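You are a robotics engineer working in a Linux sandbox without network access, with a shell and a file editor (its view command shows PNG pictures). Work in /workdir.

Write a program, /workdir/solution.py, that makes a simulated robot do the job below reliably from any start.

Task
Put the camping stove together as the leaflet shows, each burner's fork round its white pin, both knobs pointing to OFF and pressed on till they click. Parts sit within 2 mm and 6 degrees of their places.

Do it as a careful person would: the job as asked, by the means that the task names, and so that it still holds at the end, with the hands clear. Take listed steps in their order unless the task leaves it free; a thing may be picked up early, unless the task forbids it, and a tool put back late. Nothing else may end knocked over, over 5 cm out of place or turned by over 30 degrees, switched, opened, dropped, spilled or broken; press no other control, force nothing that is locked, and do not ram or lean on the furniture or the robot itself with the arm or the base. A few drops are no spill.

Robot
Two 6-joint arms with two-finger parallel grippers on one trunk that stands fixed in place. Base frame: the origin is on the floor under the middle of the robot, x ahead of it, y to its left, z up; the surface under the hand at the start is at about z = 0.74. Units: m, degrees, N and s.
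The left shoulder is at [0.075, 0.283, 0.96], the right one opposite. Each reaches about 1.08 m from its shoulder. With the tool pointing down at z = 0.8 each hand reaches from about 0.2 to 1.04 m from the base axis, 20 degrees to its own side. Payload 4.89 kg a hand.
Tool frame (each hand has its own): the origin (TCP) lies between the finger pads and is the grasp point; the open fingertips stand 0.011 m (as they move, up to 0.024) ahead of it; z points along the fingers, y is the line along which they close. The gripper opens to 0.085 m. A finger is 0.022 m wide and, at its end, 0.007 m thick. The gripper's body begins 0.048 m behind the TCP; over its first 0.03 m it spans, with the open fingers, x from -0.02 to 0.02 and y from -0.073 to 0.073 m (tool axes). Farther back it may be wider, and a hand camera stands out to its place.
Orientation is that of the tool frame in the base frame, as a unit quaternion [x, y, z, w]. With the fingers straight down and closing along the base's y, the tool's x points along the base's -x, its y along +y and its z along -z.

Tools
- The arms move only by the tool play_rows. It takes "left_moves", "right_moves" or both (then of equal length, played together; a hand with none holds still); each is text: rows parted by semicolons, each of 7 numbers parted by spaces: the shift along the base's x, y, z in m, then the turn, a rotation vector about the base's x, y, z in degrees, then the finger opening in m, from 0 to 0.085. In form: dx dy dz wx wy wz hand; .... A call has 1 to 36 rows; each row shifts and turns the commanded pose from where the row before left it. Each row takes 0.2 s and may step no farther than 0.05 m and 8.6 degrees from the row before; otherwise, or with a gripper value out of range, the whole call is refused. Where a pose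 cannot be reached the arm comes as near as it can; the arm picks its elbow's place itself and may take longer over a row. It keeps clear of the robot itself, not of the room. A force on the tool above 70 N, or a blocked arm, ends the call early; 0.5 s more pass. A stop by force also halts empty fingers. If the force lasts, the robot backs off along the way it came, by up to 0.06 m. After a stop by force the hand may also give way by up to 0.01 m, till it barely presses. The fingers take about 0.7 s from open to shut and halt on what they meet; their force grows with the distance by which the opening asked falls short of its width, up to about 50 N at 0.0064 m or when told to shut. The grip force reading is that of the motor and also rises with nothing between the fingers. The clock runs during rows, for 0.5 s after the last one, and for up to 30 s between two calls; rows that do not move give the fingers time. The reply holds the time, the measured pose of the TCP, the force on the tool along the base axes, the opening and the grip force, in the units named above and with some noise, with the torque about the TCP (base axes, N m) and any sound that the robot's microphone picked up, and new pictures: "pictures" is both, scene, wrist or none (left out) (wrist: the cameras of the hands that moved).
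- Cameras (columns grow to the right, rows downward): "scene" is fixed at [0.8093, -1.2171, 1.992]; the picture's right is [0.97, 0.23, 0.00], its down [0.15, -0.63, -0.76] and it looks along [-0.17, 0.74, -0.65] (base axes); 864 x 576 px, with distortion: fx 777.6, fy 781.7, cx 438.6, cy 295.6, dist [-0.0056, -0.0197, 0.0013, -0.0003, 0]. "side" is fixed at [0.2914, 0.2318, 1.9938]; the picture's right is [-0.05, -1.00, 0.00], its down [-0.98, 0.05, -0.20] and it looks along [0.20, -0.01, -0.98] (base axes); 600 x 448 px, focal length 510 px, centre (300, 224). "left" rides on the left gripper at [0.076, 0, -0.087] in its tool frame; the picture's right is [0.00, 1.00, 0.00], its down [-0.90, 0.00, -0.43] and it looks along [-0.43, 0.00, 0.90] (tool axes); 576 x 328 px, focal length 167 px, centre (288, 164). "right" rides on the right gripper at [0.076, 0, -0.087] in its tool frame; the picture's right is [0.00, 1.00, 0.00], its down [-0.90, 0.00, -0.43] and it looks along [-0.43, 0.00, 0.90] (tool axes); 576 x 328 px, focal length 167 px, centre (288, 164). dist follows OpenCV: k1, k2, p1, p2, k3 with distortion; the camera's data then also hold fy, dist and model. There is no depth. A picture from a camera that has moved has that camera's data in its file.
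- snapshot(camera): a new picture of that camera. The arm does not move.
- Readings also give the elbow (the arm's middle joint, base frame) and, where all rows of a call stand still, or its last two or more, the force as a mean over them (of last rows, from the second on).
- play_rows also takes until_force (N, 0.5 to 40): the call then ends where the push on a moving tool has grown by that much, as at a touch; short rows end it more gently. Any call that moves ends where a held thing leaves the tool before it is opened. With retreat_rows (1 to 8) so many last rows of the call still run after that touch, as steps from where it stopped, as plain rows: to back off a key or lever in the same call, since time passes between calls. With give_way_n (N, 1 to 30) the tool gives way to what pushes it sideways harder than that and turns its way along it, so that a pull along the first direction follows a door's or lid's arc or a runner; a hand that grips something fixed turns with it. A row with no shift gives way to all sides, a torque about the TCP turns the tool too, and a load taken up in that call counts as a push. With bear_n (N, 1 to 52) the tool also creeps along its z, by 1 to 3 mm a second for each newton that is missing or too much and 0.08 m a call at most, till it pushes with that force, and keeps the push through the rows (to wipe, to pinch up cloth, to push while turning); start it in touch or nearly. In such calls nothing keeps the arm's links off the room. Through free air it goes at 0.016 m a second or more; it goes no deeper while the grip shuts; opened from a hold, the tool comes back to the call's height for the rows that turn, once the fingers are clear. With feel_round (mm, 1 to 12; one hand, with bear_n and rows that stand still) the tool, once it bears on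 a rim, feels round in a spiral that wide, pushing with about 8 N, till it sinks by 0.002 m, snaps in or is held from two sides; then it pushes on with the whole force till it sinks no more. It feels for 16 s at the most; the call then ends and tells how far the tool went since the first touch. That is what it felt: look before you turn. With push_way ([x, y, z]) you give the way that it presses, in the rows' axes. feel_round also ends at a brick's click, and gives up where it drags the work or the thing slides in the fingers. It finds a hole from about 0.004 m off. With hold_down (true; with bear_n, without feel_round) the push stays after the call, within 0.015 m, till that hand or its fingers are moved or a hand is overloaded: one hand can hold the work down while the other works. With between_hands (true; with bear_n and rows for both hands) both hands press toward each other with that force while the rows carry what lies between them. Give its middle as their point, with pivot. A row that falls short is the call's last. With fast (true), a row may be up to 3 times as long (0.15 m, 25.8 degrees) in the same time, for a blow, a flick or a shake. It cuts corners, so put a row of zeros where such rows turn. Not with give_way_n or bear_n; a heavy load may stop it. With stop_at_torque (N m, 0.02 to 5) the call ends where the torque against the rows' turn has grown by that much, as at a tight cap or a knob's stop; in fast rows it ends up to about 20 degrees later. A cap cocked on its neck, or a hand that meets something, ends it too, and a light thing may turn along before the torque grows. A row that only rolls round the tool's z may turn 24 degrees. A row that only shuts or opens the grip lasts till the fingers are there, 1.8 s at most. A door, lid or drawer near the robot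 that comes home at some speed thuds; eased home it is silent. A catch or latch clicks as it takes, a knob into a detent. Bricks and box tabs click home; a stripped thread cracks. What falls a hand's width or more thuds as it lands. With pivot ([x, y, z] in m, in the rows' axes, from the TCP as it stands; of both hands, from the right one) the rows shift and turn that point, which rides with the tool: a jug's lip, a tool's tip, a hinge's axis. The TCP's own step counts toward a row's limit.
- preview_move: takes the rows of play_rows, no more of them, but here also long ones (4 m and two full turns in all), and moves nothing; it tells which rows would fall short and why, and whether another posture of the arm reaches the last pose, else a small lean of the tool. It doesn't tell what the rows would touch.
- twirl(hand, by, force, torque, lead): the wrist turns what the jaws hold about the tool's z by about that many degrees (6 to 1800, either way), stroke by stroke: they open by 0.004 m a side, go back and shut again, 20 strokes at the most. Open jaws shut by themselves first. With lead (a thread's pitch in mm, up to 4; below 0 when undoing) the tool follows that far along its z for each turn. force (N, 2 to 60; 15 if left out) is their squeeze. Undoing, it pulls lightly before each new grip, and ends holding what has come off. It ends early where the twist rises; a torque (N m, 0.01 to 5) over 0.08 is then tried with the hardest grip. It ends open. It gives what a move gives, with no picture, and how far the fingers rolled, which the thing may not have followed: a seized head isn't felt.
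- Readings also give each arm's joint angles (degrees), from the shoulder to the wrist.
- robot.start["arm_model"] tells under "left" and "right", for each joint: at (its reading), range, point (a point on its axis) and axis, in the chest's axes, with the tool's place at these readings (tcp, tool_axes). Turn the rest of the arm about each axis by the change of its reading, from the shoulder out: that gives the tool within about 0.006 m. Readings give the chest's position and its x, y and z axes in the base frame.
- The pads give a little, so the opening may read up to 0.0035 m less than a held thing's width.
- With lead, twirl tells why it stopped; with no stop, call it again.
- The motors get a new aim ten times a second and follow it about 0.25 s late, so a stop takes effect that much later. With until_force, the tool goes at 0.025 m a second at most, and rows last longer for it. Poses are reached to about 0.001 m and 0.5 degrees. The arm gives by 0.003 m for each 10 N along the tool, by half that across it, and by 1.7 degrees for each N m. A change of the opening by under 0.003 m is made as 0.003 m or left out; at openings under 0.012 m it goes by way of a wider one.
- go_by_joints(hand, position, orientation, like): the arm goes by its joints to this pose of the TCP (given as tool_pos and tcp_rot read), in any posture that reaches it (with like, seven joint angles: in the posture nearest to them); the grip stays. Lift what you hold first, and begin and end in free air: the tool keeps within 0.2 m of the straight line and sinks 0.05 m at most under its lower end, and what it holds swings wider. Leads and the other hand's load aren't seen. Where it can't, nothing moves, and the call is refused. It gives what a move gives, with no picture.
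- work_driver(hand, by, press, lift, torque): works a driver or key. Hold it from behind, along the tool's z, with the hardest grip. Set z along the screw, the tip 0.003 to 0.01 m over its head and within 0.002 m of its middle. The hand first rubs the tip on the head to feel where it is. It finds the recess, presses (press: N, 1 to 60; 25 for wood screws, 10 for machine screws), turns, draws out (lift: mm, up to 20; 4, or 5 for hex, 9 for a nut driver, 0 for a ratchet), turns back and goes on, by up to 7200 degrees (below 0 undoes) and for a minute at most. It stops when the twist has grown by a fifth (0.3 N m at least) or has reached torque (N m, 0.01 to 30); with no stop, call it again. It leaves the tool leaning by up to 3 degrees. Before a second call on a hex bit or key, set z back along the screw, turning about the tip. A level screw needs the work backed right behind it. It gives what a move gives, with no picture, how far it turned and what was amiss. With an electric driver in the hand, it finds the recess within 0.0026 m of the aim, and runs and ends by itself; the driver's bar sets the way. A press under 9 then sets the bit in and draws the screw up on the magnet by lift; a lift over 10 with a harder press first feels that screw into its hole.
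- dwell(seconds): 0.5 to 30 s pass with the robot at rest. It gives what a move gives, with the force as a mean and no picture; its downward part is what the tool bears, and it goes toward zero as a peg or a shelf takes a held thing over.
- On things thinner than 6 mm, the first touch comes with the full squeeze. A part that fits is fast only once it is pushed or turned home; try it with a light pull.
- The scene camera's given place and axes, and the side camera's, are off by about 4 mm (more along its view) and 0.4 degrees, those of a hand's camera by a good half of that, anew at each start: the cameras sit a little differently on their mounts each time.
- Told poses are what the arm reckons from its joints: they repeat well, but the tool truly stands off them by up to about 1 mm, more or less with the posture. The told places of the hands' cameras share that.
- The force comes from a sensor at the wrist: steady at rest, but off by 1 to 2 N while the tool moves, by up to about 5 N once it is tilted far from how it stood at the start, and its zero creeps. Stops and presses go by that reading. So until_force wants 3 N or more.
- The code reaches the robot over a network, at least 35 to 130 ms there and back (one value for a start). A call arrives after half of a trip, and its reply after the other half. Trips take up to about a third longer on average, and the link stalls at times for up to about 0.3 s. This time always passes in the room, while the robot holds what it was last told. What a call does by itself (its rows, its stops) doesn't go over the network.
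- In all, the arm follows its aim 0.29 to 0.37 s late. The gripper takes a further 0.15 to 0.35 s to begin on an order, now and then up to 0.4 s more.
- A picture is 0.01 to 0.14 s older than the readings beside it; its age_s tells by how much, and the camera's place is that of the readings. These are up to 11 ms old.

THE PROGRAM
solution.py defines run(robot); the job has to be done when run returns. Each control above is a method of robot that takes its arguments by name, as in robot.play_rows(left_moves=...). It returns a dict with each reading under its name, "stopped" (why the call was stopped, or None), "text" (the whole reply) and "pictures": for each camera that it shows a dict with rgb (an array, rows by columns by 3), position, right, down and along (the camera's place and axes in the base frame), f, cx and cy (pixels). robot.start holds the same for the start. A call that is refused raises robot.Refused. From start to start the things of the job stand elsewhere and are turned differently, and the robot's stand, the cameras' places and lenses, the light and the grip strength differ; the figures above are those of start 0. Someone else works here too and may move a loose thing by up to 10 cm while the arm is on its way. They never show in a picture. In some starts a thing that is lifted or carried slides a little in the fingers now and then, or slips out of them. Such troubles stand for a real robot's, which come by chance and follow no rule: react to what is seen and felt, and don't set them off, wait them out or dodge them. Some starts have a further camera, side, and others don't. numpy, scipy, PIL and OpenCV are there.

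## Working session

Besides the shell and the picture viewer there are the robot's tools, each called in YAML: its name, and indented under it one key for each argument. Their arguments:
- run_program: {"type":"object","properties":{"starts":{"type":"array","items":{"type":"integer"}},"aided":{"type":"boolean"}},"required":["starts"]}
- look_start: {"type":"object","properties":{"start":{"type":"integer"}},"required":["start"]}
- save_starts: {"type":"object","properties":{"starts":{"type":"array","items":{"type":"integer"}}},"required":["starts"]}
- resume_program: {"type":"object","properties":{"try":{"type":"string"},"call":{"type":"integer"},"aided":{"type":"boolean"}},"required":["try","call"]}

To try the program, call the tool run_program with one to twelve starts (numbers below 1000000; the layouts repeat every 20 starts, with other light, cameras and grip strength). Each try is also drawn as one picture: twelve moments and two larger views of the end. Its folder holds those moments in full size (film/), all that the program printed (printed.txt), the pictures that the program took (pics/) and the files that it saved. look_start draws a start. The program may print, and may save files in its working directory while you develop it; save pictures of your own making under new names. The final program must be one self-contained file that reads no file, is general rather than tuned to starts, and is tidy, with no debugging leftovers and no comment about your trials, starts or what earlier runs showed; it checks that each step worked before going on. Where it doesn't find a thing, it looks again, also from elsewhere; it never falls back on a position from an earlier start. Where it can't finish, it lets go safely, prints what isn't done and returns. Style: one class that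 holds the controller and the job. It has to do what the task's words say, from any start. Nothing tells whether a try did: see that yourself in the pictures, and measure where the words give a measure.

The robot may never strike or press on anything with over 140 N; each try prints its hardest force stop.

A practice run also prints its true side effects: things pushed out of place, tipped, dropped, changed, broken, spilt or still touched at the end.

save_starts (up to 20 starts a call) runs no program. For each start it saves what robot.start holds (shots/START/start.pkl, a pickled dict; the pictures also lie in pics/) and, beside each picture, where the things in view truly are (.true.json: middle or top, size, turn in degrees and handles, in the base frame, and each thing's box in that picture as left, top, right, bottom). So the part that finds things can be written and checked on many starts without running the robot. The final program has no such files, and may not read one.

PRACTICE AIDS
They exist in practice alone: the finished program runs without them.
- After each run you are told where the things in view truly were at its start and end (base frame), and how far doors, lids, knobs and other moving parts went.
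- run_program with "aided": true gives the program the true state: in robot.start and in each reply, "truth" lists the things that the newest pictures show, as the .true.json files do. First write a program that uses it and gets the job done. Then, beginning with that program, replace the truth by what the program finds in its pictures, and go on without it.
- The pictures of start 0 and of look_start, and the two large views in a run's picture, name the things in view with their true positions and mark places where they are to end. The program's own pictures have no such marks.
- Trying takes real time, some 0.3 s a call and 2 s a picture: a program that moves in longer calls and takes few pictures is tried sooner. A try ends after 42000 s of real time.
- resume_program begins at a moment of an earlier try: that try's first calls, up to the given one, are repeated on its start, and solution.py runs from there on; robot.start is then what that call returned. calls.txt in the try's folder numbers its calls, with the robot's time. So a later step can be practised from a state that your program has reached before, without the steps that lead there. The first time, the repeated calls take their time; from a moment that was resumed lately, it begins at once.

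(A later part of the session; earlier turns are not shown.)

```bash
cd /workdir && cat src/b_vision.py
```

```text
# ---------------------------------------------------------------- seeing

STANDING = spread(3, 3, 0.3, 0.1, 0.1, 5)
FALLEN = spread(4, 4, 4, 10, 10, 5)


def make_view(picture, tool, opening, mount, fix):
    """A hand camera's picture, ready for measuring.

    mount is the camera's told place in the tool frame; fix corrects its pose there.
    """
    told = shift(*carry(tool, mount))
    told[:3, :3] = Rotation.from_matrix(
        np.c_[picture["right"], picture["down"], picture["along"]]).as_matrix()
    rgb = cv2.GaussianBlur(picture["rgb"].astype(np.float32) + 1, (0, 0), 0.6)
    grey = rgb.mean(2)
    low, high = np.percentile(grey, (50, 90))
    image = rgb / np.median(rgb[(grey >= low) & (grey <= high)], axis=0)
    view = SimpleNamespace(
        image=image, field=edge_field(image), tints=tints(image), told=told, camera=told @ fix,
        tool=tool, focal=picture["f"], centre=np.array([picture["cx"], picture["cy"]]) - 0.5,
        clear=np.pad(np.ones(np.subtract(grey.shape, 2)), 1))
    return masked(view, carry(tool, hand_solids(opening)[[0, *range(3, 11)]]))


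def masked(view, solids):
    """The view without what the convex solids hide; clear is the distance to that in pixels."""
    free = (view.clear > 0).astype(np.uint8)
    for corners in solids:
        pixels = np.round(project(view, corners)).astype(np.int32)
        cv2.fillConvexPoly(free, cv2.convexHull(pixels), 0)
    return SimpleNamespace(**{**vars(view), "clear": cv2.distanceTransform(free, cv2.DIST_L2, 3)})


def anchored(view, frame):
    """The view with its camera's pose counted in another frame."""
    return SimpleNamespace(**{**vars(view), "camera": inverse(frame) @ view.camera})


def tints(image):
    """How well each pixel shows each of the parts' colours, from 0 to 1."""
    red = np.clip(np.log(image[..., 0] / image[..., 1]) / 0.15 - 1.5, 0, 1)
    brass = np.clip(np.log(image[..., 1] / image[..., 2]) / 0.15 - 1.2, 0, 1) * (1 - red)
    black = np.clip((0.58 - image.mean(2)) / 0.16, 0, 1) * (1 - red - brass)
    return {"red": red, "brass": brass, "black": black, "steel": 1 - red - brass - 0.6 * black}


def edge_field(image, floor=0.014):
    """Edge strength from 0 to 1, with the doubled angle of the edge's normal."""
    dx = cv2.Sobel(image, cv2.CV_32F, 1, 0, scale=1 / 8)
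    dy = cv2.Sobel(image, cv2.CV_32F, 0, 1, scale=1 / 8)
    xx, yy, xy = ((a * b).mean(2) for a, b in ((dx, dx), (dy, dy), (dx, dy)))
    power = xx + yy + floor ** 2
    return np.dstack([(xx - yy) / power, 2 * xy / power])


def project(view, points):
    local = (points - view.camera[:3, 3]) @ view.camera[:3, :3]
    return view.centre + view.focal * local[..., :2] / np.maximum(local[..., 2:], 0.005)


def sample(image, pixels):
    flat = np.clip(pixels, -9, 9999).reshape(-1, 2).astype(np.float32)
    rows = np.resize(flat, (len(flat) // 1024 + 1, 1024, 2)) if len(flat) else flat[None]
    if not len(flat):
        return np.zeros(pixels.shape[:-1] + image.shape[2:])
    values = cv2.remap(image, rows, None, cv2.INTER_LINEAR)
    return values.reshape(-1, *image.shape[2:])[:len(flat)].reshape(
        pixels.shape[:-1] + image.shape[2:])


def outline(view, pose, points, tangents):
    """Pixels of edge samples and the edges' normals in the picture."""
    pixels = project(view, carry(pose, points))
    along = project(view, carry(pose, points + 0.1 * MM * tangents)) - pixels
    along /= np.linalg.norm(along, axis=-1, keepdims=True) + 1e-12
    return pixels, along[..., ::-1] * (1, -1)


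def in_sight(view, points, bodies, margin=1.5):
    """Which points are in the picture, not behind the fingers and not behind the bodies."""
    seen = sample(view.clear, project(view, points)) > margin
    lengths = np.r_[np.arange(1.2, 12, 0.6), np.arange(12, 90, 1.5)] * MM
    for shape, pose in bodies:
        start = carry(inverse(pose), points)
        ray = carry(inverse(pose), view.camera[:3, 3]) - start
        ray /= np.linalg.norm(ray, axis=1, keepdims=True)
        near = np.flatnonzero(seen & (np.linalg.norm(np.cross(start, ray), axis=1) < 0.1))
        rays = start[near, None] + lengths[:, None] * ray[near, None]
        seen[near] = ~inside(shape, rays).any(1)
    return seen


def edges_in_sight(view, shape, pose, covers=()):
    """Which edge samples show in the picture; of a black part only its outline does."""
    seen = in_sight(view, carry(pose, shape.points), [(shape, pose), *covers])
    if shape.colour == "black":
        ray = shape.points - carry(inverse(pose), view.camera[:3, 3])
        ray /= np.linalg.norm(ray, axis=1, keepdims=True)
        beyond = shape.points[:, None] + np.arange(1.5, 9)[:, None] * MM * ray[:, None]
        seen &= ~inside(shape, beyond).any(1)
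    return seen


def agreement(field, pixels, normals):
    doubled = np.stack([normals[..., 0] ** 2 - normals[..., 1] ** 2,
                        2 * normals[..., 0] * normals[..., 1]], -1)
    return (sample(field, pixels) * doubled).sum(-1)


def evenly(chosen, most):
    index = np.flatnonzero(chosen)
    return index[np.linspace(0, len(index) - 1, min(len(index), most)).astype(int)]


def search(view, shape, pose, grid, frame=None, chosen=None, covers=(), keep=1):
    """The poses on a grid of steps (axis: values, about frame) that agree best with the edges."""
    frame = pose if frame is None else frame
    if chosen is None:
        chosen = edges_in_sight(view, shape, pose, covers)
    index = evenly(chosen, 320)
    if not len(index):
        return [pose]
    steps = np.array(list(itertools.product(*(grid.get(axis, [0.0]) for axis in range(6)))))
    poses = frame @ nudge(steps) @ inverse(frame) @ pose
    field = view.field * (view.clear[..., None] > 1.5)
    scores = np.concatenate([
        agreement(field, *outline(view, poses[i:i + 500], shape.points[index],
                                  shape.tangents[index])).mean(1)
        for i in range(0, len(poses), 500)])
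    cells = np.array(np.unravel_index(np.arange(len(steps)),
                                      [len(grid.get(axis, [0])) for axis in range(6)])).T
    best = []
    for _ in range(keep):
        top = scores.argmax()
        best.append(poses[top])
        scores[abs(cells - cells[top]).max(1) <= 1] = -1
    return best


def find_edges(view, pixels, normals, stroke, reach):
    """Offset along each normal to the edge or stroke that is there, and its strength."""
    offsets = np.arange(-reach - 1.75, reach + 1.76, 0.25)
    profile = sample(view.image, pixels[:, None] + offsets[:, None] * normals[:, None])
    grey = profile.mean(2)
    contrast = np.where(stroke[:, None], (grey[:, 12:] + grey[:, :-12]) / 2 - grey[:, 6:-6],
                        np.sqrt(((profile[:, 9:-3] - profile[:, 3:-9]) ** 2).mean(2)))
    before, here, after = contrast[:, :-2], contrast[:, 1:-1], contrast[:, 2:]
    offsets = offsets[7:-7]
    merit = here * ((here >= before) & (here > after)) * np.exp(-0.7 * (offsets / reach) ** 2)
    pick = np.arange(len(pixels)), merit.argmax(1)
    bend = np.minimum(before[pick] - 2 * here[pick] + after[pick], -1e-9)
    fraction = np.clip(0.5 * (before[pick] - after[pick]) / bend, -0.5, 0.5)
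    strength = np.where(merit[pick] > 0, here[pick], 0)
    return offsets[pick[1]] + 0.25 * fraction, strength ** 2 / (strength ** 2 + 0.035 ** 2)


def misfit(view, shape, seen, poses, reach):
    """Offsets to the picture's edges, their strengths, and how the further poses change them."""
    pixels, normals = outline(view, poses[0], shape.points[seen], shape.tangents[seen])
    offsets, strength = find_edges(view, pixels, normals, shape.stroke[seen], reach)
    changes = ((project(view, carry(poses[1:], shape.points[seen])) - pixels) * normals).sum(2).T
    support = np.maximum(agreement(view.field, pixels, normals), 0)
    return offsets, strength, changes, np.where(shape.stroke[seen], strength, support)


def fit(views, shape, pose, doubt, frame=None, covers=(), chosen=True, reaches=(3, 2, 1.5, 1.5)):
    """Draws a pose onto the pictures' edges; doubt is the spread of the given pose, about frame.

    Returns the pose, the share of its edges that are in sight, the share of these that were
    found (match), and the weight matrix of the measurement.
    """
    frame = pose if frame is None else frame
    hold = inverse(frame) @ pose
    step = np.zeros(6)
    for round_, reach in enumerate(reaches):
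        if round_ % 2 == 0:
            seen = np.array([chosen & edges_in_sight(view, shape, pose, covers) for view in views])
            if seen.sum() < 12:
                return SimpleNamespace(pose=pose, match=0.0, share=0.0, weight=np.zeros((6, 6)))
        poses = frame @ nudge(step + 1e-5 * np.eye(7, 6, -1)) @ hold
        offsets, strength, changes, support = map(np.concatenate, zip(*(
            misfit(view, shape, mask, poses, reach) for view, mask in zip(views, seen)
            if mask.any())))
        slope, change = changes / 1e-5, np.zeros(6)
        for scale in (reach / 2, reach / 3, reach / 4, reach / 4):
            weights = strength / (1 + ((offsets - slope @ change) / scale) ** 2) / 0.8 ** 2
            weight = slope.T @ (weights[:, None] * slope)
            change = np.linalg.solve(weight + np.diag(doubt ** -2.0),
                                     slope.T @ (weights * offsets) - step / doubt ** 2)
        step = step + change
        pose = frame @ nudge(step) @ hold
    match = np.mean(support * np.exp(-0.5 * ((offsets - slope @ change) / 0.7) ** 2))
    return SimpleNamespace(pose=pose, match=match, share=seen.mean(), weight=weight)


def from_above(view, z, centre, span, cell=2 * MM):
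    """The picture laid out on the level plane at z."""
    xs, ys = (np.arange(middle - span, middle + span, cell) for middle in centre[:2])
    pixels = project(view, np.dstack([*np.meshgrid(xs, ys), np.full((len(ys), len(xs)), z)]))
    field = edge_field(sample(view.image, pixels)) * (sample(view.clear, pixels) > 2)[..., None]
    return SimpleNamespace(xs=xs, ys=ys, z=z, cell=cell, pixels=pixels,
                           field=cv2.GaussianBlur(field.astype(np.float32), (0, 0), 0.7))


def correlate(layer, points, values, cell):
    """For each cell of the layer, the mean of value times layer at the points round that cell."""
    cells = np.round(points[:, :2] / cell).astype(int)
    half = abs(cells).max()
    kernel = np.zeros((2 * half + 1, 2 * half + 1), np.float32)
    np.add.at(kernel, (cells[:, 1] + half, cells[:, 0] + half), values / len(points))
    return cv2.filter2D(layer.astype(np.float32), -1, kernel, borderType=cv2.BORDER_CONSTANT)


def sweep(plane, shape, foot_z, yaws=(0,), bonus=0, count=3):
    """Upright poses, best first, whose edges near the plane show best in it."""
    flat = (abs(shape.points[:, 2] + foot_z - plane.z) < 4.5 * MM) & ~shape.stroke & ~shape.key
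    found = []
    for yaw in yaws:
        pose = turn("z", yaw)
        angle = 2 * np.arctan2(*carry(pose, shape.tangents[flat])[:, 1::-1].T)
        score = bonus - sum(
            correlate(plane.field[..., channel], carry(pose, shape.points[flat]), wave, plane.cell)
            for channel, wave in enumerate((np.cos(angle), np.sin(angle))))
        for _ in range(count):
            row, column = np.unravel_index(score.argmax(), score.shape)
            found.append((score[row, column],
                          shift(plane.xs[column], plane.ys[row], foot_z) @ pose))
            cv2.circle(score, (int(column), int(row)), int(0.015 / plane.cell), -1.0, -1)
    return [pose for _, pose in sorted(found, key=lambda entry: -entry[0])[:count]]


def stem_shows(views, shape, pose):
    """Whether the upper face of a burner top shows the stem, as a disc in a darker ring."""
    stem = shape.radius / MM - STEM_INSET
    rim = circle(stem, 10 + 5 * np.sign(pose[2, 2]))[:, :3] * MM
    rings = carry(pose, [rim * (scale, scale, 1) for scale in 1 + np.arange(-8, 3.1, 0.5) / stem])
    grey = np.hstack([sample(view.image, project(view, rings)).mean(-1) for view in views])
    return np.median((grey[:-8] - 1.125 * grey[8:]).max(0)) > 0


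def sighting(views, shape, seen, covers=()):
    """A fit, scored from 0 to 1 by its edges, its colour and the side that it shows."""
    skin = carry(seen.pose, shape.skin)
    tint = np.concatenate([
        sample(view.tints[shape.colour], project(view, skin[in_sight(view, skin, covers)]))
        for view in views])
    factors = [1.5 * tint.sum() / max(len(tint), 1), seen.share / 0.25]
    if shape.kind == "burner top" and abs(seen.pose[2, 2]) > 0.8:
        factors.append(1 if stem_shows(views, shape, seen.pose) == (seen.pose[2, 2] < 0) else 0.25)
    return SimpleNamespace(shape=shape, pose=seen.pose,
                           score=seen.match * np.minimum(factors, 1).prod())


def pointing(view, knob):
    """The knob's pose, turned half round if its white pointer shows at the other end."""
    ends = carry(knob, [[(side * x * MM, 0, 27 * MM) for x in (4, 6, 8)] for side in (1, -1)])
    pointer, tail = sample(view.image, project(view, ends))[..., 1].mean(1)
    return knob if pointer > tail else knob @ turn("z", 180)


def measure(views, shape, pose, doubt, covers=()):
    """The sighting of a part near the given pose, whatever its turn about its own axis."""
    starts = [pose]
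    if shape.period:
        turns = np.arange(0, shape.period, 1.2 * MM / shape.radius / DEG) * DEG
        pose = fit(views, shape, pose, doubt * (1, 1, 1, 1, 1, 0.02), chosen=~shape.key,
                   covers=covers, reaches=(2, 1.5)).pose
        starts = [pose, *search(views[0], shape, pose, {5: turns}, chosen=shape.key, keep=3)]
    if shape is KNOB:
        starts = [pointing(views[0], pose) for pose in starts]
    best = max((fit(views, shape, pose, doubt, covers=covers) for pose in starts),
               key=lambda seen: seen.match)
    return sighting(views, shape, best, covers)


def measure_upright(view, shape, pose, table):
    """The sighting of a part that stands on the light table near the given pose."""
    steps = np.arange(-12, 13, 1.5) * MM
    pose = raised(upright(pose), table)
    pose = search(view, shape, pose, {0: steps, 1: steps},
                  chosen=~shape.key & edges_in_sight(view, shape, pose))[0]
    seen = measure([view], shape, pose, STANDING)
    around = carry(seen.pose, circle(shape.radius / MM + 8, 0)[:, :3] * MM)
    dark = sample(view.tints["black"], project(view, around[in_sight(view, around, [])]))
    seen.score *= min(1.5 * (1 - dark.sum() / max(len(dark), 1)), 1)
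    return seen


def hints(view, shapes, foot_z, centre, span, count=6):
    """Shapes and upright poses within span of a centre where such a part may be."""
    plane = from_above(view, foot_z + 14 * MM, centre, span)
    layers = {colour: sample(tint, plane.pixels) for colour, tint in view.tints.items()}
    return [(shape, pose) for shape in shapes for pose in sweep(
        plane, shape, foot_z, count=count,
        bonus=0.5 * correlate(layers[shape.colour], shape.skin, 1, plane.cell))]


def attitudes(shape):
    """Ways in which a fallen part may lie, evenly spread, as poses about its middle."""
    count = int(4 * np.pi / min(8 * MM / shape.radius, 0.3) ** 2)
    tilts = np.arccos(np.linspace(1, -1, count)) / DEG
    return [turn("z", 137.5 * index) @ turn("y", tilt) @ shift(0, 0, -shape.height / 2)
            for index, tilt in enumerate(tilts) if tilt <= shape.most_tilt]


def knob_sightings(views, places):
    """Knobs in any attitude among the places, scored by how well they cover the red there."""
    redness = np.mean([sample(view.tints["red"], project(view, places)) for view in views], 0)
    centre = np.average(places, 0, redness ** 6 + 1e-9)
    grid = np.dstack(np.meshgrid(*[np.arange(-40, 40)] * 2))
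    frames = [(project(view, centre),
               0.8 * MM * view.focal / np.linalg.norm(view.camera[:3, 3] - centre))
              for view in views]
    reds, clear = np.swapaxes([
        [sample(layer, middle + cell * grid) for layer in (view.tints["red"], view.clear)]
        for view, (middle, cell) in zip(views, frames)], 0, 1)

    def sighted(pose):
        drawn = np.zeros(reds.shape, np.float32)
        for (view, (middle, cell), image), solid in itertools.product(
                zip(views, frames, drawn), KNOB_SOLIDS):
            cells = (project(view, carry(pose, solid)) - middle) / cell + 40
            cv2.fillConvexPoly(image, cv2.convexHull(np.round(16 * cells).astype(np.int32)), 1,
                               shift=4)
        overlap = np.minimum(drawn, reds)[clear > 0].sum() / max(
            np.maximum(drawn, reds)[clear > 0].sum(), 500)
        return SimpleNamespace(shape=KNOB, pose=pose, score=overlap ** 4)

    found = [sighted(shift(*centre) @ pose @ turn("z", 50 * index))
             for index, pose in enumerate(attitudes(KNOB) * 2)]
    found = sorted(found, key=lambda seen: -seen.score)[:12]
    random = np.random.default_rng(0)
    for size in np.geomspace(1, 0.08, 160):
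        steps = nudge(size * random.normal(size=(12, 6)) * spread(2, 2, 2, 8, 8, 30))
        found = [max(seen, sighted(seen.pose @ shift(0, 0, 0.01) @ step @ shift(0, 0, -0.01)),
                     key=lambda seen: seen.score) for seen, step in zip(found, steps)]
    return found


def rummage(views, shape, spot, covers=()):
    """Sightings of a part that lies in any attitude near a spot on its ground."""
    steps = np.arange(-21, 22, 3) * MM
    offsets = np.array(list(itertools.product(steps, steps, steps)))
    centre = shift(*spot) @ shift(0, 0, shape.height / 2 + 18 * MM)
    if shape is KNOB:
        return knob_sightings(views, spot + (0, 0, 0.02) + offsets)
    fields = [cv2.GaussianBlur(view.field * (view.clear[..., None] > 1.5), (0, 0), 0.8)
              for view in views]
    guesses = []
    for pose in centre @ attitudes(shape):
        score = np.zeros(len(offsets))
        for view, field in zip(views, fields):
            index = evenly(~shape.key & edges_in_sight(view, shape, pose), 40)
            if len(index):
                normals = outline(view, pose, shape.points[index], shape.tangents[index])[1]
                edges, skin = (project(view, carry(pose, points) + offsets[:, None])
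                               for points in (shape.points[index], shape.skin[::4]))
                score += (agreement(field, edges, normals).mean(1)
                          + 0.3 * sample(view.tints[shape.colour], skin).mean(1))
        score[carry(pose, shape.hull)[:, 2].min() + offsets[:, 2] < spot[2] - 4 * MM] = 0
        guesses.append((score.max(), shift(*offsets[score.argmax()]) @ pose))
    poses = [pose for _, pose in sorted(guesses, key=lambda guess: -guess[0])[:10]]
    return [measure(views, shape, pose, FALLEN, covers) for pose in (shift(*spot), *poses)]


def convincing(seen):
    """Whether a sighting scores well enough; any dark patch looks a little like a burner top."""
    return seen.score > (0.5 if seen.shape.kind == "burner top" else 0.35)


def distinct(sightings):
    """The sightings, best first, without those that overlap a better one."""
    best = []
    for seen in sorted(sightings, key=lambda seen: -seen.score):
        if all(apart(seen.pose, other.pose) > 0.8 * (seen.shape.radius + other.shape.radius)
               for other in best):
            best.append(seen)
    return best


def in_hand(view, shape, held):
    """A held part's pose in the tool frame, and whether it has moved between the pads.

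    The plainest way to have moved is tried first; a freer one has to fit clearly better.
    """
    pose, pads = view.tool @ held, view.tool @ shift(0, 0, 0.015)
    firm, steps = spread(0.6, 0.7, 0.3, 0.15, 0.3, 0.3), np.arange(-8, 9) * MM
    ways = [(pads, {2: steps}, firm * (1, 1, 3, 1, 1, 1), 0.05),
            (pads, {0: steps[::2], 2: steps[::2], 4: np.arange(-18, 19, 3) * DEG},
             spread(2, 0.4, 1.5, 3 if shape.kind == "drip ring" else 0.5, 3, 1.5), 0.1)]
    if shape.kind == "burner base":
        ways.insert(0, (pose, {5: np.arange(-12, 13) * DEG}, firm * (0.5, 0.5, 1, 1, 0.5, 5), 0.02))
    best = still = fit([view], shape, pose, firm, pads)
    for frame, grid, doubt, margin in ways:
        starts = [best.pose, *search(view, shape, best.pose, grid, frame, keep=2)]
        moved = max((fit([view], shape, start, doubt, frame) for start in starts),
                    key=lambda seen: seen.match)
        best = moved if moved.match > best.match + margin else best
    return inverse(view.tool) @ best.pose, best is not still


def hand_eye(sightings, stove):
    """The camera's correction and the stove's pose that best explain fits from several views."""
    noise = np.diag(spread(0.3, 0.3, 0.3, 0.08, 0.08, 0.08) ** 2)
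    roots = [np.linalg.cholesky(inverse(inverse(seen.weight + np.eye(6)) + noise)).T
             for _, seen in sightings]

    def errors(guess):
        fix, pose = nudge(guess[:6]), stove @ nudge(guess[6:])
        return np.concatenate([guess[:6] / spread(4, 4, 4, 0.4, 0.4, 0.4)] + [
            root @ step_of(inverse(seen.pose) @ view.camera @ inverse(view.told @ fix) @ pose)
            for root, (view, seen) in zip(roots, sightings)])

    best = least_squares(errors, np.zeros(12), loss="soft_l1", x_scale=MM).x
    return nudge(best[:6]), stove @ nudge(best[6:])
```

```bash
cd /workdir && cat src/a_shapes.py
```

```text
"""Assembles the camping stove: drip rings, burner bases, flame rings, tops, pan supports, knobs.

Everything is measured with the two hand cameras, by fitting edge models of the stove and
of its parts to the pictures. Poses are 4 x 4 matrices in metres; shapes are drawn in mm.
"""
import collections
import functools
import itertools
from types import SimpleNamespace

import cv2
import numpy as np
from scipy.optimize import least_squares
from scipy.spatial.transform import Rotation

MM = 0.001
DEG = np.pi / 180
HANDS = ("left", "right")
TABLE_Z = 0.74
PLATE_HEIGHT = 70 * MM


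# ---------------------------------------------------------------- poses

def shift(x=0.0, y=0.0, z=0.0):
    pose = np.eye(4)
    pose[:3, 3] = x, y, z
    return pose


def turn(axis, degrees):
    pose = np.eye(4)
    pose[:3, :3] = Rotation.from_euler(axis, degrees, degrees=True).as_matrix()
    return pose


def nudge(step):
    """The pose, or the stack of poses, for a shift and a rotation vector."""
    step = np.asarray(step, float)
    pose = np.zeros(step.shape[:-1] + (4, 4))
    pose[..., :3, :3] = Rotation.from_rotvec(step[..., 3:]).as_matrix()
    pose[..., :3, 3] = step[..., :3]
    pose[..., 3, 3] = 1
    return pose


def step_of(pose):
    return np.r_[pose[:3, 3], Rotation.from_matrix(pose[:3, :3]).as_rotvec()]


def spread(x, y, z, about_x, about_y, about_z):
    """Standard deviations of a pose, given in mm and degrees."""
    return np.array([x * MM, y * MM, z * MM, about_x * DEG, about_y * DEG, about_z * DEG])


def inverse(pose):
    return np.linalg.inv(pose)


def carry(pose, points):
    return np.asarray(points) @ np.swapaxes(pose[..., :3, :3], -1, -2) + (
        pose[:3, 3] if pose.ndim == 2 else pose[..., None, :3, 3])


def yaw_of(pose):
    return np.arctan2(pose[..., 1, 0] - pose[..., 0, 1], pose[..., 0, 0] + pose[..., 1, 1]) / DEG


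def tilt_of(pose):
    return np.arccos(np.clip(pose[..., 2, 2], -1, 1)) / DEG


def wrap(degrees, period=360):
    return (degrees + period / 2) % period - period / 2


def apart(a, b):
    return np.linalg.norm(a[:2, 3] - b[:2, 3])


def upright(pose):
    return shift(*pose[:3, 3]) @ turn("z", yaw_of(pose))


def raised(pose, z):
    return shift(0, 0, z - pose[2, 3]) @ pose


def turn_between(shape, old, new):
    """The least turn about the vertical that makes a part lie as it does in the new pose."""
    return wrap(yaw_of(new) - yaw_of(old), shape.period) if shape.period else 0.0


def agree(shape, one, other, distance, degrees):
    return apart(one, other) < distance and abs(turn_between(shape, one, other)) < degrees


def planar(shape, old, new):
    """The shift and turn about the vertical that bring a part from one pose to another."""
    return shift(*new[:3, 3]) @ turn("z", turn_between(shape, old, new)) @ shift(*-old[:3, 3])


# ---------------------------------------------------------------- shapes
# An edge sample is a row: point (3), tangent (3), style.

EDGE, STROKE = 0, 1
STEM_INSET = 9.6


def circle(radius, z, x=0.0, y=0.0, style=EDGE, stretch=1.0):
    count = int(np.clip(2.4 * radius, 14, 90))
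    angle = (np.arange(count) + 0.5) * 2 * np.pi / count
    cos, sin, one = np.cos(angle), np.sin(angle), np.ones(count)
    return np.c_[x + stretch * radius * cos, y + radius * sin, z * one,
                 -stretch * sin, cos, 0 * one, style * one]


def line(start, end, style=EDGE, spacing=2.0):
    start, way = np.array(start, float), np.subtract(end, start)
    count = max(2, int(np.linalg.norm(way) / spacing))
    share = (np.arange(count)[:, None] + 0.5) / count
    return np.c_[start + share * way, np.tile(way / np.linalg.norm(way), (count, 1)),
                 np.full(count, style)]


def turned(edges, degrees):
    matrix = turn("z", degrees)[:3, :3].T
    return np.c_[edges[:, :3] @ matrix, edges[:, 3:6] @ matrix, edges[:, 6]]


def make_shape(edges, profile=None, boxes=(), keys=(), colour="steel", **facts):
    """A solid of revolution plus boxes, with its round edges and the edges that show its turn."""
    section = np.zeros((240, 320), np.uint8)
    if profile is not None:
        cv2.fillPoly(section, [np.round(np.array(profile) * 4).astype(np.int32)], 1)
    rows = np.vstack(list(edges) + list(keys))
    corners = [corner for box in boxes for corner in itertools.product(*box)]
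    rims = [circle(r, z)[::3, :3] for r, z in profile or ()]
    return SimpleNamespace(
        points=rows[:, :3] * MM, tangents=rows[:, 3:6], stroke=rows[:, 6] == STROKE,
        hull=np.vstack([rows[:, :3], *corners, *rims]) * MM,
        key=np.arange(len(rows)) >= sum(map(len, edges)), section=section.astype(bool),
        boxes=np.array(boxes, float).reshape(-1, 3, 2) * MM, colour=colour, **facts)


def make_part(kind, radius, height, colour, skin, period, *drawing, waist, most_tilt=180):
    """A loose part.

    skin: points that show its colour; period: the turn that repeats it, 0 for any;
    waist: radius and height of the rim round its middle; most_tilt: how far it is looked for.
    """
    return make_shape(*drawing, kind=kind, radius=radius * MM, height=height * MM, colour=colour,
                      skin=skin[:, :3] * MM, period=period, waist=waist, most_tilt=most_tilt)


def drip_ring(r):
    return make_part(
        "drip ring", r, 15, "steel", circle(r - 12.5, 1), 0,
        [circle(r - 17.2, 0.6), circle(r - 6.6, 1.6), circle(r - 0.5, 15)],
        [(r - 16.6, 0), (r - 7.2, 0), (r - 0.6, 14.5), (r - 1.2, 14.5), (r - 7.6, 0.6),
         (r - 16.6, 0.6)], waist=(r - 4, 7.5), most_tilt=60)


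def burner_base(r):
    fork = [line((r + 0.5, y, z), (r + 12, y, z), spacing=1.2)
            for y in (-7.5, -3.5, 3.5, 7.5) for z in (12, 17)]
    fork += [line((r + 12, y - 2, z), (r + 12, y + 2, z), spacing=1.2)
             for y in (-5.5, 5.5) for z in (12, 17)]
    disc = [circle(r, z) for z in (12, 17)]
    return make_part(
        "burner base", r, 23, "steel", np.vstack([circle(r - 3, 17), circle(r - 12, 23)]), 360,
        [rim[(rim[:, 0] < 0) | (abs(rim[:, 1]) > 8)] for rim in disc]
        + [circle(r - 9, 22.2), circle(6.7, 23), circle(9.3, 0.3)],
        [(0, 0), (9.5, 0), (9.5, 12), (r, 12), (r, 17), (r - 8.9, 17), (r - 8.9, 21.5),
         (r - 10.4, 23), (7, 23), (7, 15), (0, 15)],
        [[(r - 2, r + 12), (y - 2, y + 2), (12, 17)] for y in (-5.5, 5.5)], fork, waist=(r, 14.5))


def flame_ring(r):
    return make_part(
        "flame ring", r, 13, "brass", circle(r - 3, 13), 0,
        [circle(r, 13), circle(r, 0), circle(r - 6.9, 12.2), circle(r - 6.9, 0.8)],
        [(r - 6, 0), (r, 0), (r, 13), (r - 6, 13), (r - 6.9, 12), (r - 6.9, 1)],
        waist=(r, 6.5), most_tilt=90)


def burner_top(r):
    return make_part(
        "burner top", r, 14, "black", np.vstack([circle(r - 4, 14), circle(r / 3, 14)]), 0,
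        [circle(r - 0.4, 12.8), circle(r - 0.2, 6), circle(r - STEM_INSET, 0)],
        [(0, 0), (r - 10, 0), (r - 10, 6.3), (r - 0.4, 6.3), (r - 0.4, 12.3), (r - 2.5, 13.6),
         (0, 13.6)], waist=(r, 9.5))


def pan_support():
    arm = [line((34, y, z), (72.5 if z > 50 else 66, y, z), spacing=3)
           for y in (-2.5, 2.5) for z in (43, 53)]
    arm += [line((x, y, 17), (x, y, 42), spacing=4) for x in (67, 73) for y in (-2.5, 2.5)]
    arm += [line((34, -2.5, z), (34, 2.5, z)) for z in (43, 53)]
    boxes = []
    for reach, z in (((34, 73), (43, 53)), ((67, 73), (0, 43))):
        for side in (reach, (-reach[1], -reach[0])):
            boxes += [[side, (-2.5, 2.5), z], [(-2.5, 2.5), side, z]]
    return make_part(
        "pan support", 73, 53, "black", circle(70, 15), 90,
        [circle(r, z) for r in (67.4, 72.3) for z in (10, 15)],
        [(67.5, 10), (72.25, 10), (72.25, 15), (67.5, 15)], boxes,
        [turned(np.vstack(arm), angle) for angle in (0, 90, 180, 270)],
        waist=(72.25, 12.5), most_tilt=60)


def gas_knob():
    bar = [line((-10, y, 24), (10, y, 24), spacing=1.2) for y in (-4.8, 4.8)]
    bar += [line((x, -2.5, 24.8), (x, 2.5, 24.8), spacing=1.2) for x in (-12.65, 12.65)]
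    bar += [line((3, y, 27.3), (10, y, 27.3), spacing=0.8) for y in (-1.25, 1.25)]
    return make_part(
        "gas knob", 16, 27, "red", circle(10.5, 14.3), 360,
        [circle(15.9, 0), circle(12.85, 14.3)],
        [(0, 0), (15.7, 0), (13.8, 4), (12.7, 14.2), (0, 14.2)],
        [[(-12.4, 12.4), (-4.5, 4.5), (14, 25)]], bar, waist=(14.5, 8))


def burner_mount(r):
    """Plinth, tube and white pin of one burner; its edges are part of the stove's."""
    return make_shape(
        [circle(17, 20), circle(10.15, 18.5), circle(r, 1.7)],
        [(0, 0), (r, 0), (r, 2), (r - 2, 4), (17, 4), (17, 20), (11.65, 20), (10.15, 18.5),
         (10.15, 4), (0, 4)],
        [[(2 - r, 7 - r), (-2.5, 2.5), (0, 33.5)]])


def lettering():
    """Strokes of OFF, MAX and MIN round a spindle."""
    words = [
        ((24.2, -0.35), [[(-1.3, -3), (-1.3, 3.55), (3.2, 3.55)], [(-0.6, 0.05), (3.1, 0.05)],
                         [(5.2, -3), (5.2, 3.55), (9.6, 3.55)], [(5.9, 0.05), (9.6, 0.05)]]),
        ((-0.65, 29.6), [[(-8.9, -2.7), (-8.9, 1.5)], [(-3.9, -2.7), (-3.9, 1.5)],
                         [(-2, -2.7), (0.3, 3.1), (2.5, -2.7)],
                         [(4.2, 3.1), (8.6, -2.7)], [(8.5, 3.1), (4.2, -2.7)]]),
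        ((-0.75, -30.45), [[(-8.95, -3.3), (-8.95, 1.5)], [(-2.85, -3.3), (-2.85, 1.5)],
                           [(-8.3, 3.5), (-5.9, -2.9), (-3.5, 3.5)], [(0.05, -3.3), (0.05, 3.7)],
                           [(2.85, -3.3), (2.85, 1.5)], [(7.8, -1.5), (7.8, 3.7)],
                           [(3.2, 3.4), (7.5, -3)]])]
    strokes = [circle(3.0, 0, 24.55, 6.75, STROKE, 1.1)]
    for (x, y), paths in words:
        for path in paths:
            ends = [(x + up, y - right, 0) for right, up in path]
            strokes += [line(a, b, STROKE, 1.5) for a, b in zip(ends, ends[1:])]
    return np.vstack(strokes)


# The stove's frame lies on its plate, midway between the burners: x to the back, y to the left.
BURNER_Y = {"large": 100, "small": -100}
SPINDLE_X, SPINDLE_Y = -102, 45
STOVE_BODY = np.array(list(itertools.product((-130, 92), (-200, 200), (-70, 0)))) * MM
MOUNTS = {"large": burner_mount(40), "small": burner_mount(34)}


def stove_shape():
    corners = [(-125, -194.7, 0), (-125, 194.7, 0), (83, 194.7, 0), (83, -194.7, 0)]
    edges = [line(a, b, spacing=8) for a, b in zip(corners, corners[1:] + corners[:1])]
    for size, y in BURNER_Y.items():
        mount = MOUNTS[size]
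        edges.append(np.c_[mount.points / MM + (0, y, 0), mount.tangents, mount.stroke])
        for dx, dy in itertools.product((-49.5, 49.5), repeat=2):
            edges += [circle(7.1, 7, dx, y + dy), circle(3.85, 5.5, dx, y + dy)]
        edges.append(lettering() + (SPINDLE_X, np.sign(y) * SPINDLE_Y, 0, 0, 0, 0, 0))
    return make_shape(edges, period=360)


STOVE = stove_shape()
SUPPORT, KNOB = pan_support(), gas_knob()
KNOB_SOLIDS = [np.vstack([circle(*lower), circle(*upper)])[:, :3] * MM
               for lower, upper in (((15.9, 0), (14, 4)), ((14, 4), (12.9, 14.3)))]
KNOB_SOLIDS.append(np.array(list(itertools.product((-12.4, 12.4), (-4.5, 4.5), (14, 26.5)))) * MM)
# The leaflet's steps: name, shape, and the seat in the stove's frame.
STEPS = [
    (f"{size} {shape.kind}", shape, shift(0, BURNER_Y[size] * MM, z * MM) @ turn("z", yaw))
    for shapes, z, yaw in (((drip_ring(58), drip_ring(52)), 0, 0),
                           ((burner_base(28), burner_base(22)), 8, 180),
                           ((flame_ring(27), flame_ring(21)), 25, 0),
                           ((burner_top(29), burner_top(23)), 32, 0),
                           ((SUPPORT, SUPPORT), 0, 45))
    for size, shape in zip(BURNER_Y, shapes)
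] + [(f"{side} gas knob", KNOB, shift(SPINDLE_X * MM, sign * SPINDLE_Y * MM, 1 * MM))
     for side, sign in (("left", 1), ("right", -1))]
SHAPES = [shape for _, shape, _ in STEPS[:8]] + [SUPPORT, KNOB]


def inside(shape, points):
    ring = np.minimum(np.hypot(points[..., 0], points[..., 1]) * 4 / MM + 0.5, 319).astype(int)
    level = np.clip(points[..., 2] * 4 / MM + 0.5, -1, 239)
    solid = shape.section[level.astype(int), ring] & (level >= 0)
    for box in shape.boxes:
        solid |= ((points > box[:, 0]) & (points < box[:, 1])).all(-1)
    return solid


# ---------------------------------------------------------------- the hand

POINT_DOWN = turn("y", 180)
WRIST_LENGTH = 0.242


def tip_length(opening):
    """How far the fingertips stand ahead of the TCP."""
    return np.sqrt(0.05715 ** 2 - (opening / 2 - 0.005) ** 2) - 0.0326


def hand_solids(opening):
    """Convex pieces of fingers, body and camera: eight corners each, in the tool frame."""
    half, tip = opening / 2 / MM, tip_length(opening) / MM
    knuckle = 62 + 0.15 * half
    slabs = [((-20, 20, -42, 42, -70), (-18, 18, -25, 25, -50)),
             ((-56, 38, -38, 38, -190), (-56, 38, -38, 38, -78)),
             ((38, 98, -22, 22, -120), (66, 94, -22, 22, -80))]
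    pieces = [[(x, y, z) for x0, x1, y0, y1, z in slab for x in (x0, x1) for y in (y0, y1)]
              for slab in slabs]
    finger = [((11, half, half + 7.5, tip), (11, half, half + 11, tip - 7)),
              ((11, half, half + 11, tip - 7), (12, half, half + 12, tip - 36)),
              ((14, half, half + 14, tip - 36), (19, half, half + 31, tip - 48)),
              ((19, half, half + 31, tip - 48), (19, 5, knuckle, -57 - 0.3 * half))]
    for side in (-1, 1):
        pieces += [[(x, side * y, z) for width, y0, y1, z in slab
                    for x in (-width, width) for y in (y0, y1)] for slab in finger]
    return np.array(pieces, float) * MM
```

```bash
cd /workdir && cat src/c_plan.py; ls runs | tail -30
```

```text
# ---------------------------------------------------------------- grasps and room

def grasps(shape):
    """Ways to hold a part from above.

    tool is the tool's pose in the part's frame, rest the part's pose when it is let go.
    """
    radius = shape.radius / MM
    # Each hold: the fingertips' frame, the width between the pads, the opening to come with.
    if shape.kind == "drip ring":
        holds = [(shift(0, side * (radius - 0.8) * MM, 15 * MM) @ turn("x", -21 * side)
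                  @ shift(0, 0, -depth * MM), 3.5, 14, cost)
                 for side in (-1, 1) for depth, cost in ((9.5, 0), (6.5, 8))]
    elif shape.kind == "burner base":
        holds = [(shift(0, 0, 7 * MM) @ turn("z", 180 + angle), 2 * radius, 2 * radius + 12,
                  abs(angle) / 150) for angle in (0, -20, 20, -40, 40, -140, 140, -160, 160, 180)]
    elif shape.kind == "pan support":
        holds = [(shift(47 * MM, 0, 38 * MM) @ turn("z", angle), 4.7, 18, angle / 90)
                 for angle in (0, 180)]
    elif shape.kind == "gas knob":
        holds = [(shift(0, 0, 16.5 * MM) @ turn("z", angle), 8.8, 22, 0) for angle in (0, 180)]
    else:
        holds = [(shift(0, 0, 3 * MM), 2 * radius, 2 * radius + 12, 0)]
    return [SimpleNamespace(
        tool=tips @ shift(0, 0, 9 * MM * abs(np.sin(lean * DEG))) @ turn("y", lean) @ POINT_DOWN
        @ shift(0, 0, -tip_length(width * MM)),
        rest=np.eye(4), width=width * MM, opening=opening * MM, cost=cost + abs(lean) / 12)
        for tips, width, opening, cost in holds for lean in (0, -10, 10, -20, 20)]


def waist_grasps(shape):
    """Ways to hold a small part across its waist from any side, so as to stand it up.

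    Where the hand cannot lean far enough, the part is let go at a tilt from which it tips upright.
    As a last resort, a part that lies upside down is only moved to where there is more room.
    """
    if shape.radius > 0.035:
        return []
    radius, z = shape.waist
    holds = [(turn("z", angle), 2 * radius) for angle in range(0, shape.period or 1, 15)
             if shape is KNOB or abs(wrap(angle, 180)) <= 45]
    if shape.kind == "burner base":
        holds += [(shift(6 * MM) @ turn("z", angle), 2 * radius + 12) for angle in (90, -90)]
    found = []
    for (frame, width), lean, (aside, depth) in itertools.product(
            holds, (*range(-120, 121, 15), 180),
            ((0, 7), (0, 3), (-5, 4), (5, 4), (-9, 3), (9, 3))):
        frame = shift(0, 0, z * MM) @ frame
        tool = frame @ turn("y", lean) @ POINT_DOWN @ shift(
            aside * MM, 0, depth * MM - tip_length(width * MM))
        tilt = 180 if lean == 180 else 0.76 * max(abs(lean) - 30, 0)
        rest = frame @ turn("y", -np.sign(lean) * tilt) @ inverse(frame)
        lowest = carry(rest, np.vstack([shape.hull, carry(tool, hand_points(width * MM))
                                        - (0, 0, 2 * MM)]))[:, 2].min()
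        found.append(SimpleNamespace(
            tool=tool, rest=shift(0, 0, -lowest) @ rest, width=width * MM,
            opening=min(width + 16, 85) * MM,
            cost=2 + (tilt / 30) ** 2 + (aside / 5) ** 2 + (7 - depth) / 4))
    return found


def way_out(tool):
    """The steepest direction in which open fingers can leave what lies between them."""
    way = np.array([0, 0, 1]) - tool[2, 1] * tool[:3, 1]
    return way / np.linalg.norm(way)


def alike(shape, pose):
    """The poses in which a part lies just as it does in this one."""
    return np.array([pose @ turn("z", angle) for angle in range(0, 360, shape.period or 15)])


@functools.cache
def hand_points(opening):
    """Points on the edges of the hand's pieces, in the tool frame."""
    share = np.linspace(0, 1, 4)[:, None]
    edges = [(a, a ^ bit) for a in range(8) for bit in (1, 2, 4) if a < a ^ bit]
    points = [piece[a] + share * (piece[b] - piece[a])
              for piece in hand_solids(opening) for a, b in edges]
    return np.unique(np.round(np.vstack(points), 4), axis=0)


def arm_points(base, tools, points):
    """The points as each tool pose carries them, and with them the underside of the wrist."""
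    heading = posture(base, tools)[1] * DEG
    across = np.stack([-np.sin(heading), np.cos(heading), 0 * heading], -1)
    link = np.cross(tools[..., :3, 2], across)
    outer = tools[..., :3, 3] - WRIST_LENGTH * tools[..., :3, 2]
    middle = outer - 0.1 * link / np.linalg.norm(link, axis=-1, keepdims=True)
    inner = middle + 0.127 * np.sign(base[1]) * across
    underside = np.vstack([circle(50, -56)[::6, :3], (0, 0, -78)]) * MM
    return np.concatenate([carry(tools, points)] + [
        joint[..., None, :] + underside for joint in (outer, middle, inner)], -2)


MARGINS = np.array([2, 6, 10, 16]) * MM
MAP_CORNER, MAP_CELL, MAP_SIZE = np.array([0.0, -0.9]), 2 * MM, (700, 900)


def relief(stove, bodies):
    """Maps of the highest thing near each spot, one for each of the margins."""
    heights = np.zeros(MAP_SIZE, np.float32)
    body = np.round((carry(stove, STOVE_BODY)[:, :2] - MAP_CORNER) / MAP_CELL).astype(np.int32)
    cv2.fillConvexPoly(heights, cv2.convexHull(body[:, ::-1]), float(stove[2, 3]))
    for shape, pose in [(STOVE, stove), *bodies]:
        points = carry(pose, shape.hull)
        np.maximum.at(heights, map_cells(points), points[:, 2])
    return [cv2.dilate(heights, cv2.getStructuringElement(
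        cv2.MORPH_ELLIPSE, (2 * round(margin / MAP_CELL) + 1,) * 2)) for margin in MARGINS]


def map_cells(points):
    cells = np.round((points[..., :2] - MAP_CORNER) / MAP_CELL).astype(int)
    return tuple(np.moveaxis(np.clip(cells, 0, np.subtract(MAP_SIZE, 1)), -1, 0))


def trespass(stove, points):
    """How far each set of points reaches into the space where the leaflet may lean."""
    x, y, z = np.moveaxis(carry(inverse(stove), points), -1, 0)
    depth = np.minimum(x - 0.105 - 0.7 * (z + PLATE_HEIGHT), np.minimum(0.36 - abs(y), 0.22 - z))
    return np.maximum(depth.max(-1), 0)


def crowding(maps, stove, points):
    """Cost of each set of points for coming near to things, to the table or to the leaflet."""
    cells = map_cells(points)
    cost = sum(weight * (points[..., 2] < heights[cells] + margin / 3).any(-1)
               for weight, heights, margin in zip((30, 4, 1.5, 0.5), maps, MARGINS))
    cost += 30 * (points[..., 2].min(-1) < stove[2, 3] - PLATE_HEIGHT - 0.5 * MM)
    return cost + trespass(stove, points) / 0.01


def posture(base, tools):
    """How far the wrist is from the arm's base axis, and where the arm's plane heads."""
    wrist = tools[..., :2, 3] - WRIST_LENGTH * tools[..., :2, 2] - base[:2]
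    distance = np.linalg.norm(wrist, axis=-1)
    offset = np.sign(base[1]) * np.arcsin(0.134 / np.maximum(distance, 0.14))
    return distance, (np.arctan2(wrist[..., 1], wrist[..., 0]) + offset) / DEG


def wrist_roll(base, tools):
    """The tool's turn about the vertical, counted on within the range of the last joint."""
    heading = posture(base, tools)[1]
    return heading + wrap(yaw_of(tools @ POINT_DOWN) - heading)


def strain(base, tools):
    """Cost of tool poses for being near to the arm's limits or having the camera face back."""
    distance, heading = posture(base, tools)
    yaw = wrist_roll(base, tools)
    trunk = posture(base * (0, 0, 1), tools)[0]
    other_shoulder = posture(base * (1, -0.82, 1) + (0.11, 0, 0), tools)[0]
    fold = np.sign(base[1]) * (tools[..., 1, 2] * np.cos(heading * DEG)
                               - tools[..., 0, 2] * np.sin(heading * DEG))
    limits = [(0.34 - distance) / 0.03, (0.295 - distance) / 0.006, (distance - 0.83) / 0.03,
              (0.24 - trunk) / 0.02, (0.3 - other_shoulder) / 0.03,
              (abs(yaw - heading) - 150) / 10, (fold - 0.45) / 0.05]
    return ((np.maximum(limits, 0) ** 2).sum(0) + (distance - 0.55) ** 2 / 0.5 ** 2
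            + (yaw / 110) ** 2 + np.maximum(tilt_of(tools @ POINT_DOWN) - 30, 0) ** 3 / 18 ** 3)


def glide(base, start, goal, stride, swing):
    """Tool poses from start to goal, one a row, that keep the wrist off the arm's base."""
    yaws = wrist_roll(base, np.array([start, goal]))
    leans = [turn("z", -yaw)[:3, :3] @ pose[:3, :3] for yaw, pose in zip(yaws, (start, goal))]
    tip = Rotation.from_matrix(leans[1] @ leans[0].T).as_rotvec()
    way = goal[:3, 3] - start[:3, 3]
    degrees = abs(yaws[1] - yaws[0]) + np.linalg.norm(tip) / DEG
    count = int(max(np.linalg.norm(way) / stride, degrees / swing)) + 1
    nearest = np.minimum(posture(base, np.array([start, goal]))[0], 0.34)
    poses = [start]
    for share in np.arange(1, count + 1) / count:
        pose = turn("z", yaws[0] + share * (yaws[1] - yaws[0])) @ nudge([0, 0, 0, *share * tip])
        pose[:3, :3] = pose[:3, :3] @ leans[0]
        pose[:3, 3] = start[:3, 3] + share * way
        outward = pose[:2, 3] - WRIST_LENGTH * pose[:2, 2] - base[:2]
        lack = nearest[0] + share * (nearest[1] - nearest[0]) - np.linalg.norm(outward)
        pose[:2, 3] += max(lack, 0) * outward / np.linalg.norm(outward)
        jump = pose[:3, 3] - poses[-1][:3, 3]
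        parts = int(np.linalg.norm(jump) / (1.15 * stride)) + 1
        poses += [shift(*jump * (part / parts - 1)) @ pose for part in range(1, parts + 1)]
    return poses[1:]


def path(base, waypoints, stride=0.04, swing=8, pause=1):
    """Tool poses, one a row, through the waypoints, with a pause at each."""
    poses = [waypoints[0]]
    for goal in waypoints[1:]:
        poses += glide(base, poses[-1], goal, stride, swing) + [goal] * pause
    return poses


def rows_of(poses, opening):
    """The rows that lead through the poses, from the first one on."""
    rows = []
    for before, after in zip(poses, poses[1:]):
        swing = Rotation.from_matrix(after[:3, :3] @ before[:3, :3].T).as_rotvec(degrees=True)
        rows.append(" ".join(f"{value:.6f}" for value in (
            *(after[:3, 3] - before[:3, 3]), *swing, opening)))
    return rows


def within_reach(base, tool):
    """The tool pose, shifted along the arm if the wrist would be too near or too far."""
    wrist = tool[:2, 3] - WRIST_LENGTH * tool[:2, 2] - base[:2]
    distance = np.linalg.norm(wrist)
    return shift(*wrist * (np.clip(distance, 0.35, 0.85) / distance - 1)) @ tool


def free_table(stove, point):
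    """Whether a part could lie there: neither under the stove nor where the leaflet stands."""
    x, y, _ = carry(inverse(stove), point)
    return -0.4 < x < 0.34 and abs(y) < 0.7 and (x < -0.135 or abs(y) > 0.205)


def over_plate(stove, points):
    x, y, _ = np.moveaxis(carry(inverse(stove), points), -1, 0)
    return (abs(x + 0.021) < 0.104) & (abs(y) < 0.195)


def ground(stove, points):
    """The height of what is under each point: the stove's plate or the table."""
    return stove[2, 3] - PLATE_HEIGHT * ~over_plate(stove, points)


def credence(seen, stove, bodies, heights):
    """How well a sighting agrees with lying on something and in nothing, from 0 to 1."""
    hull = carry(seen.pose, seen.shape.hull)
    floor = ground(stove, hull)
    gap = max((floor - hull[:, 2]).max(),
              (hull[:, 2] - np.maximum(heights[map_cells(hull)], floor)).min())
    radius, z = seen.shape.waist
    core = carry(seen.pose, circle(radius - 2.5, z)[:, :3] * MM)
    clash = np.any([inside(shape, carry(inverse(pose), core)) for shape, pose in bodies], 0).mean()
    return (np.exp(-(max(gap - 2 * MM, 0) / (5 * MM)) ** 2) * (1 - clash) ** 2
            * (1 - tilt_of(seen.pose) / 1500))
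021_start98
021_start99
022_start92
023_start92
024_start92
025_start63
025_start66
025_start75
025_start79
025_start81
025_start92
026_start66
027_start60
027_start63
027_start66
027_start75
027_start79
027_start81
027_start84
027_start92
028_start54
028_start55
028_start56
028_start57
028_start58
028_start59
028_start61
028_start62
028_start65
028_start72
```

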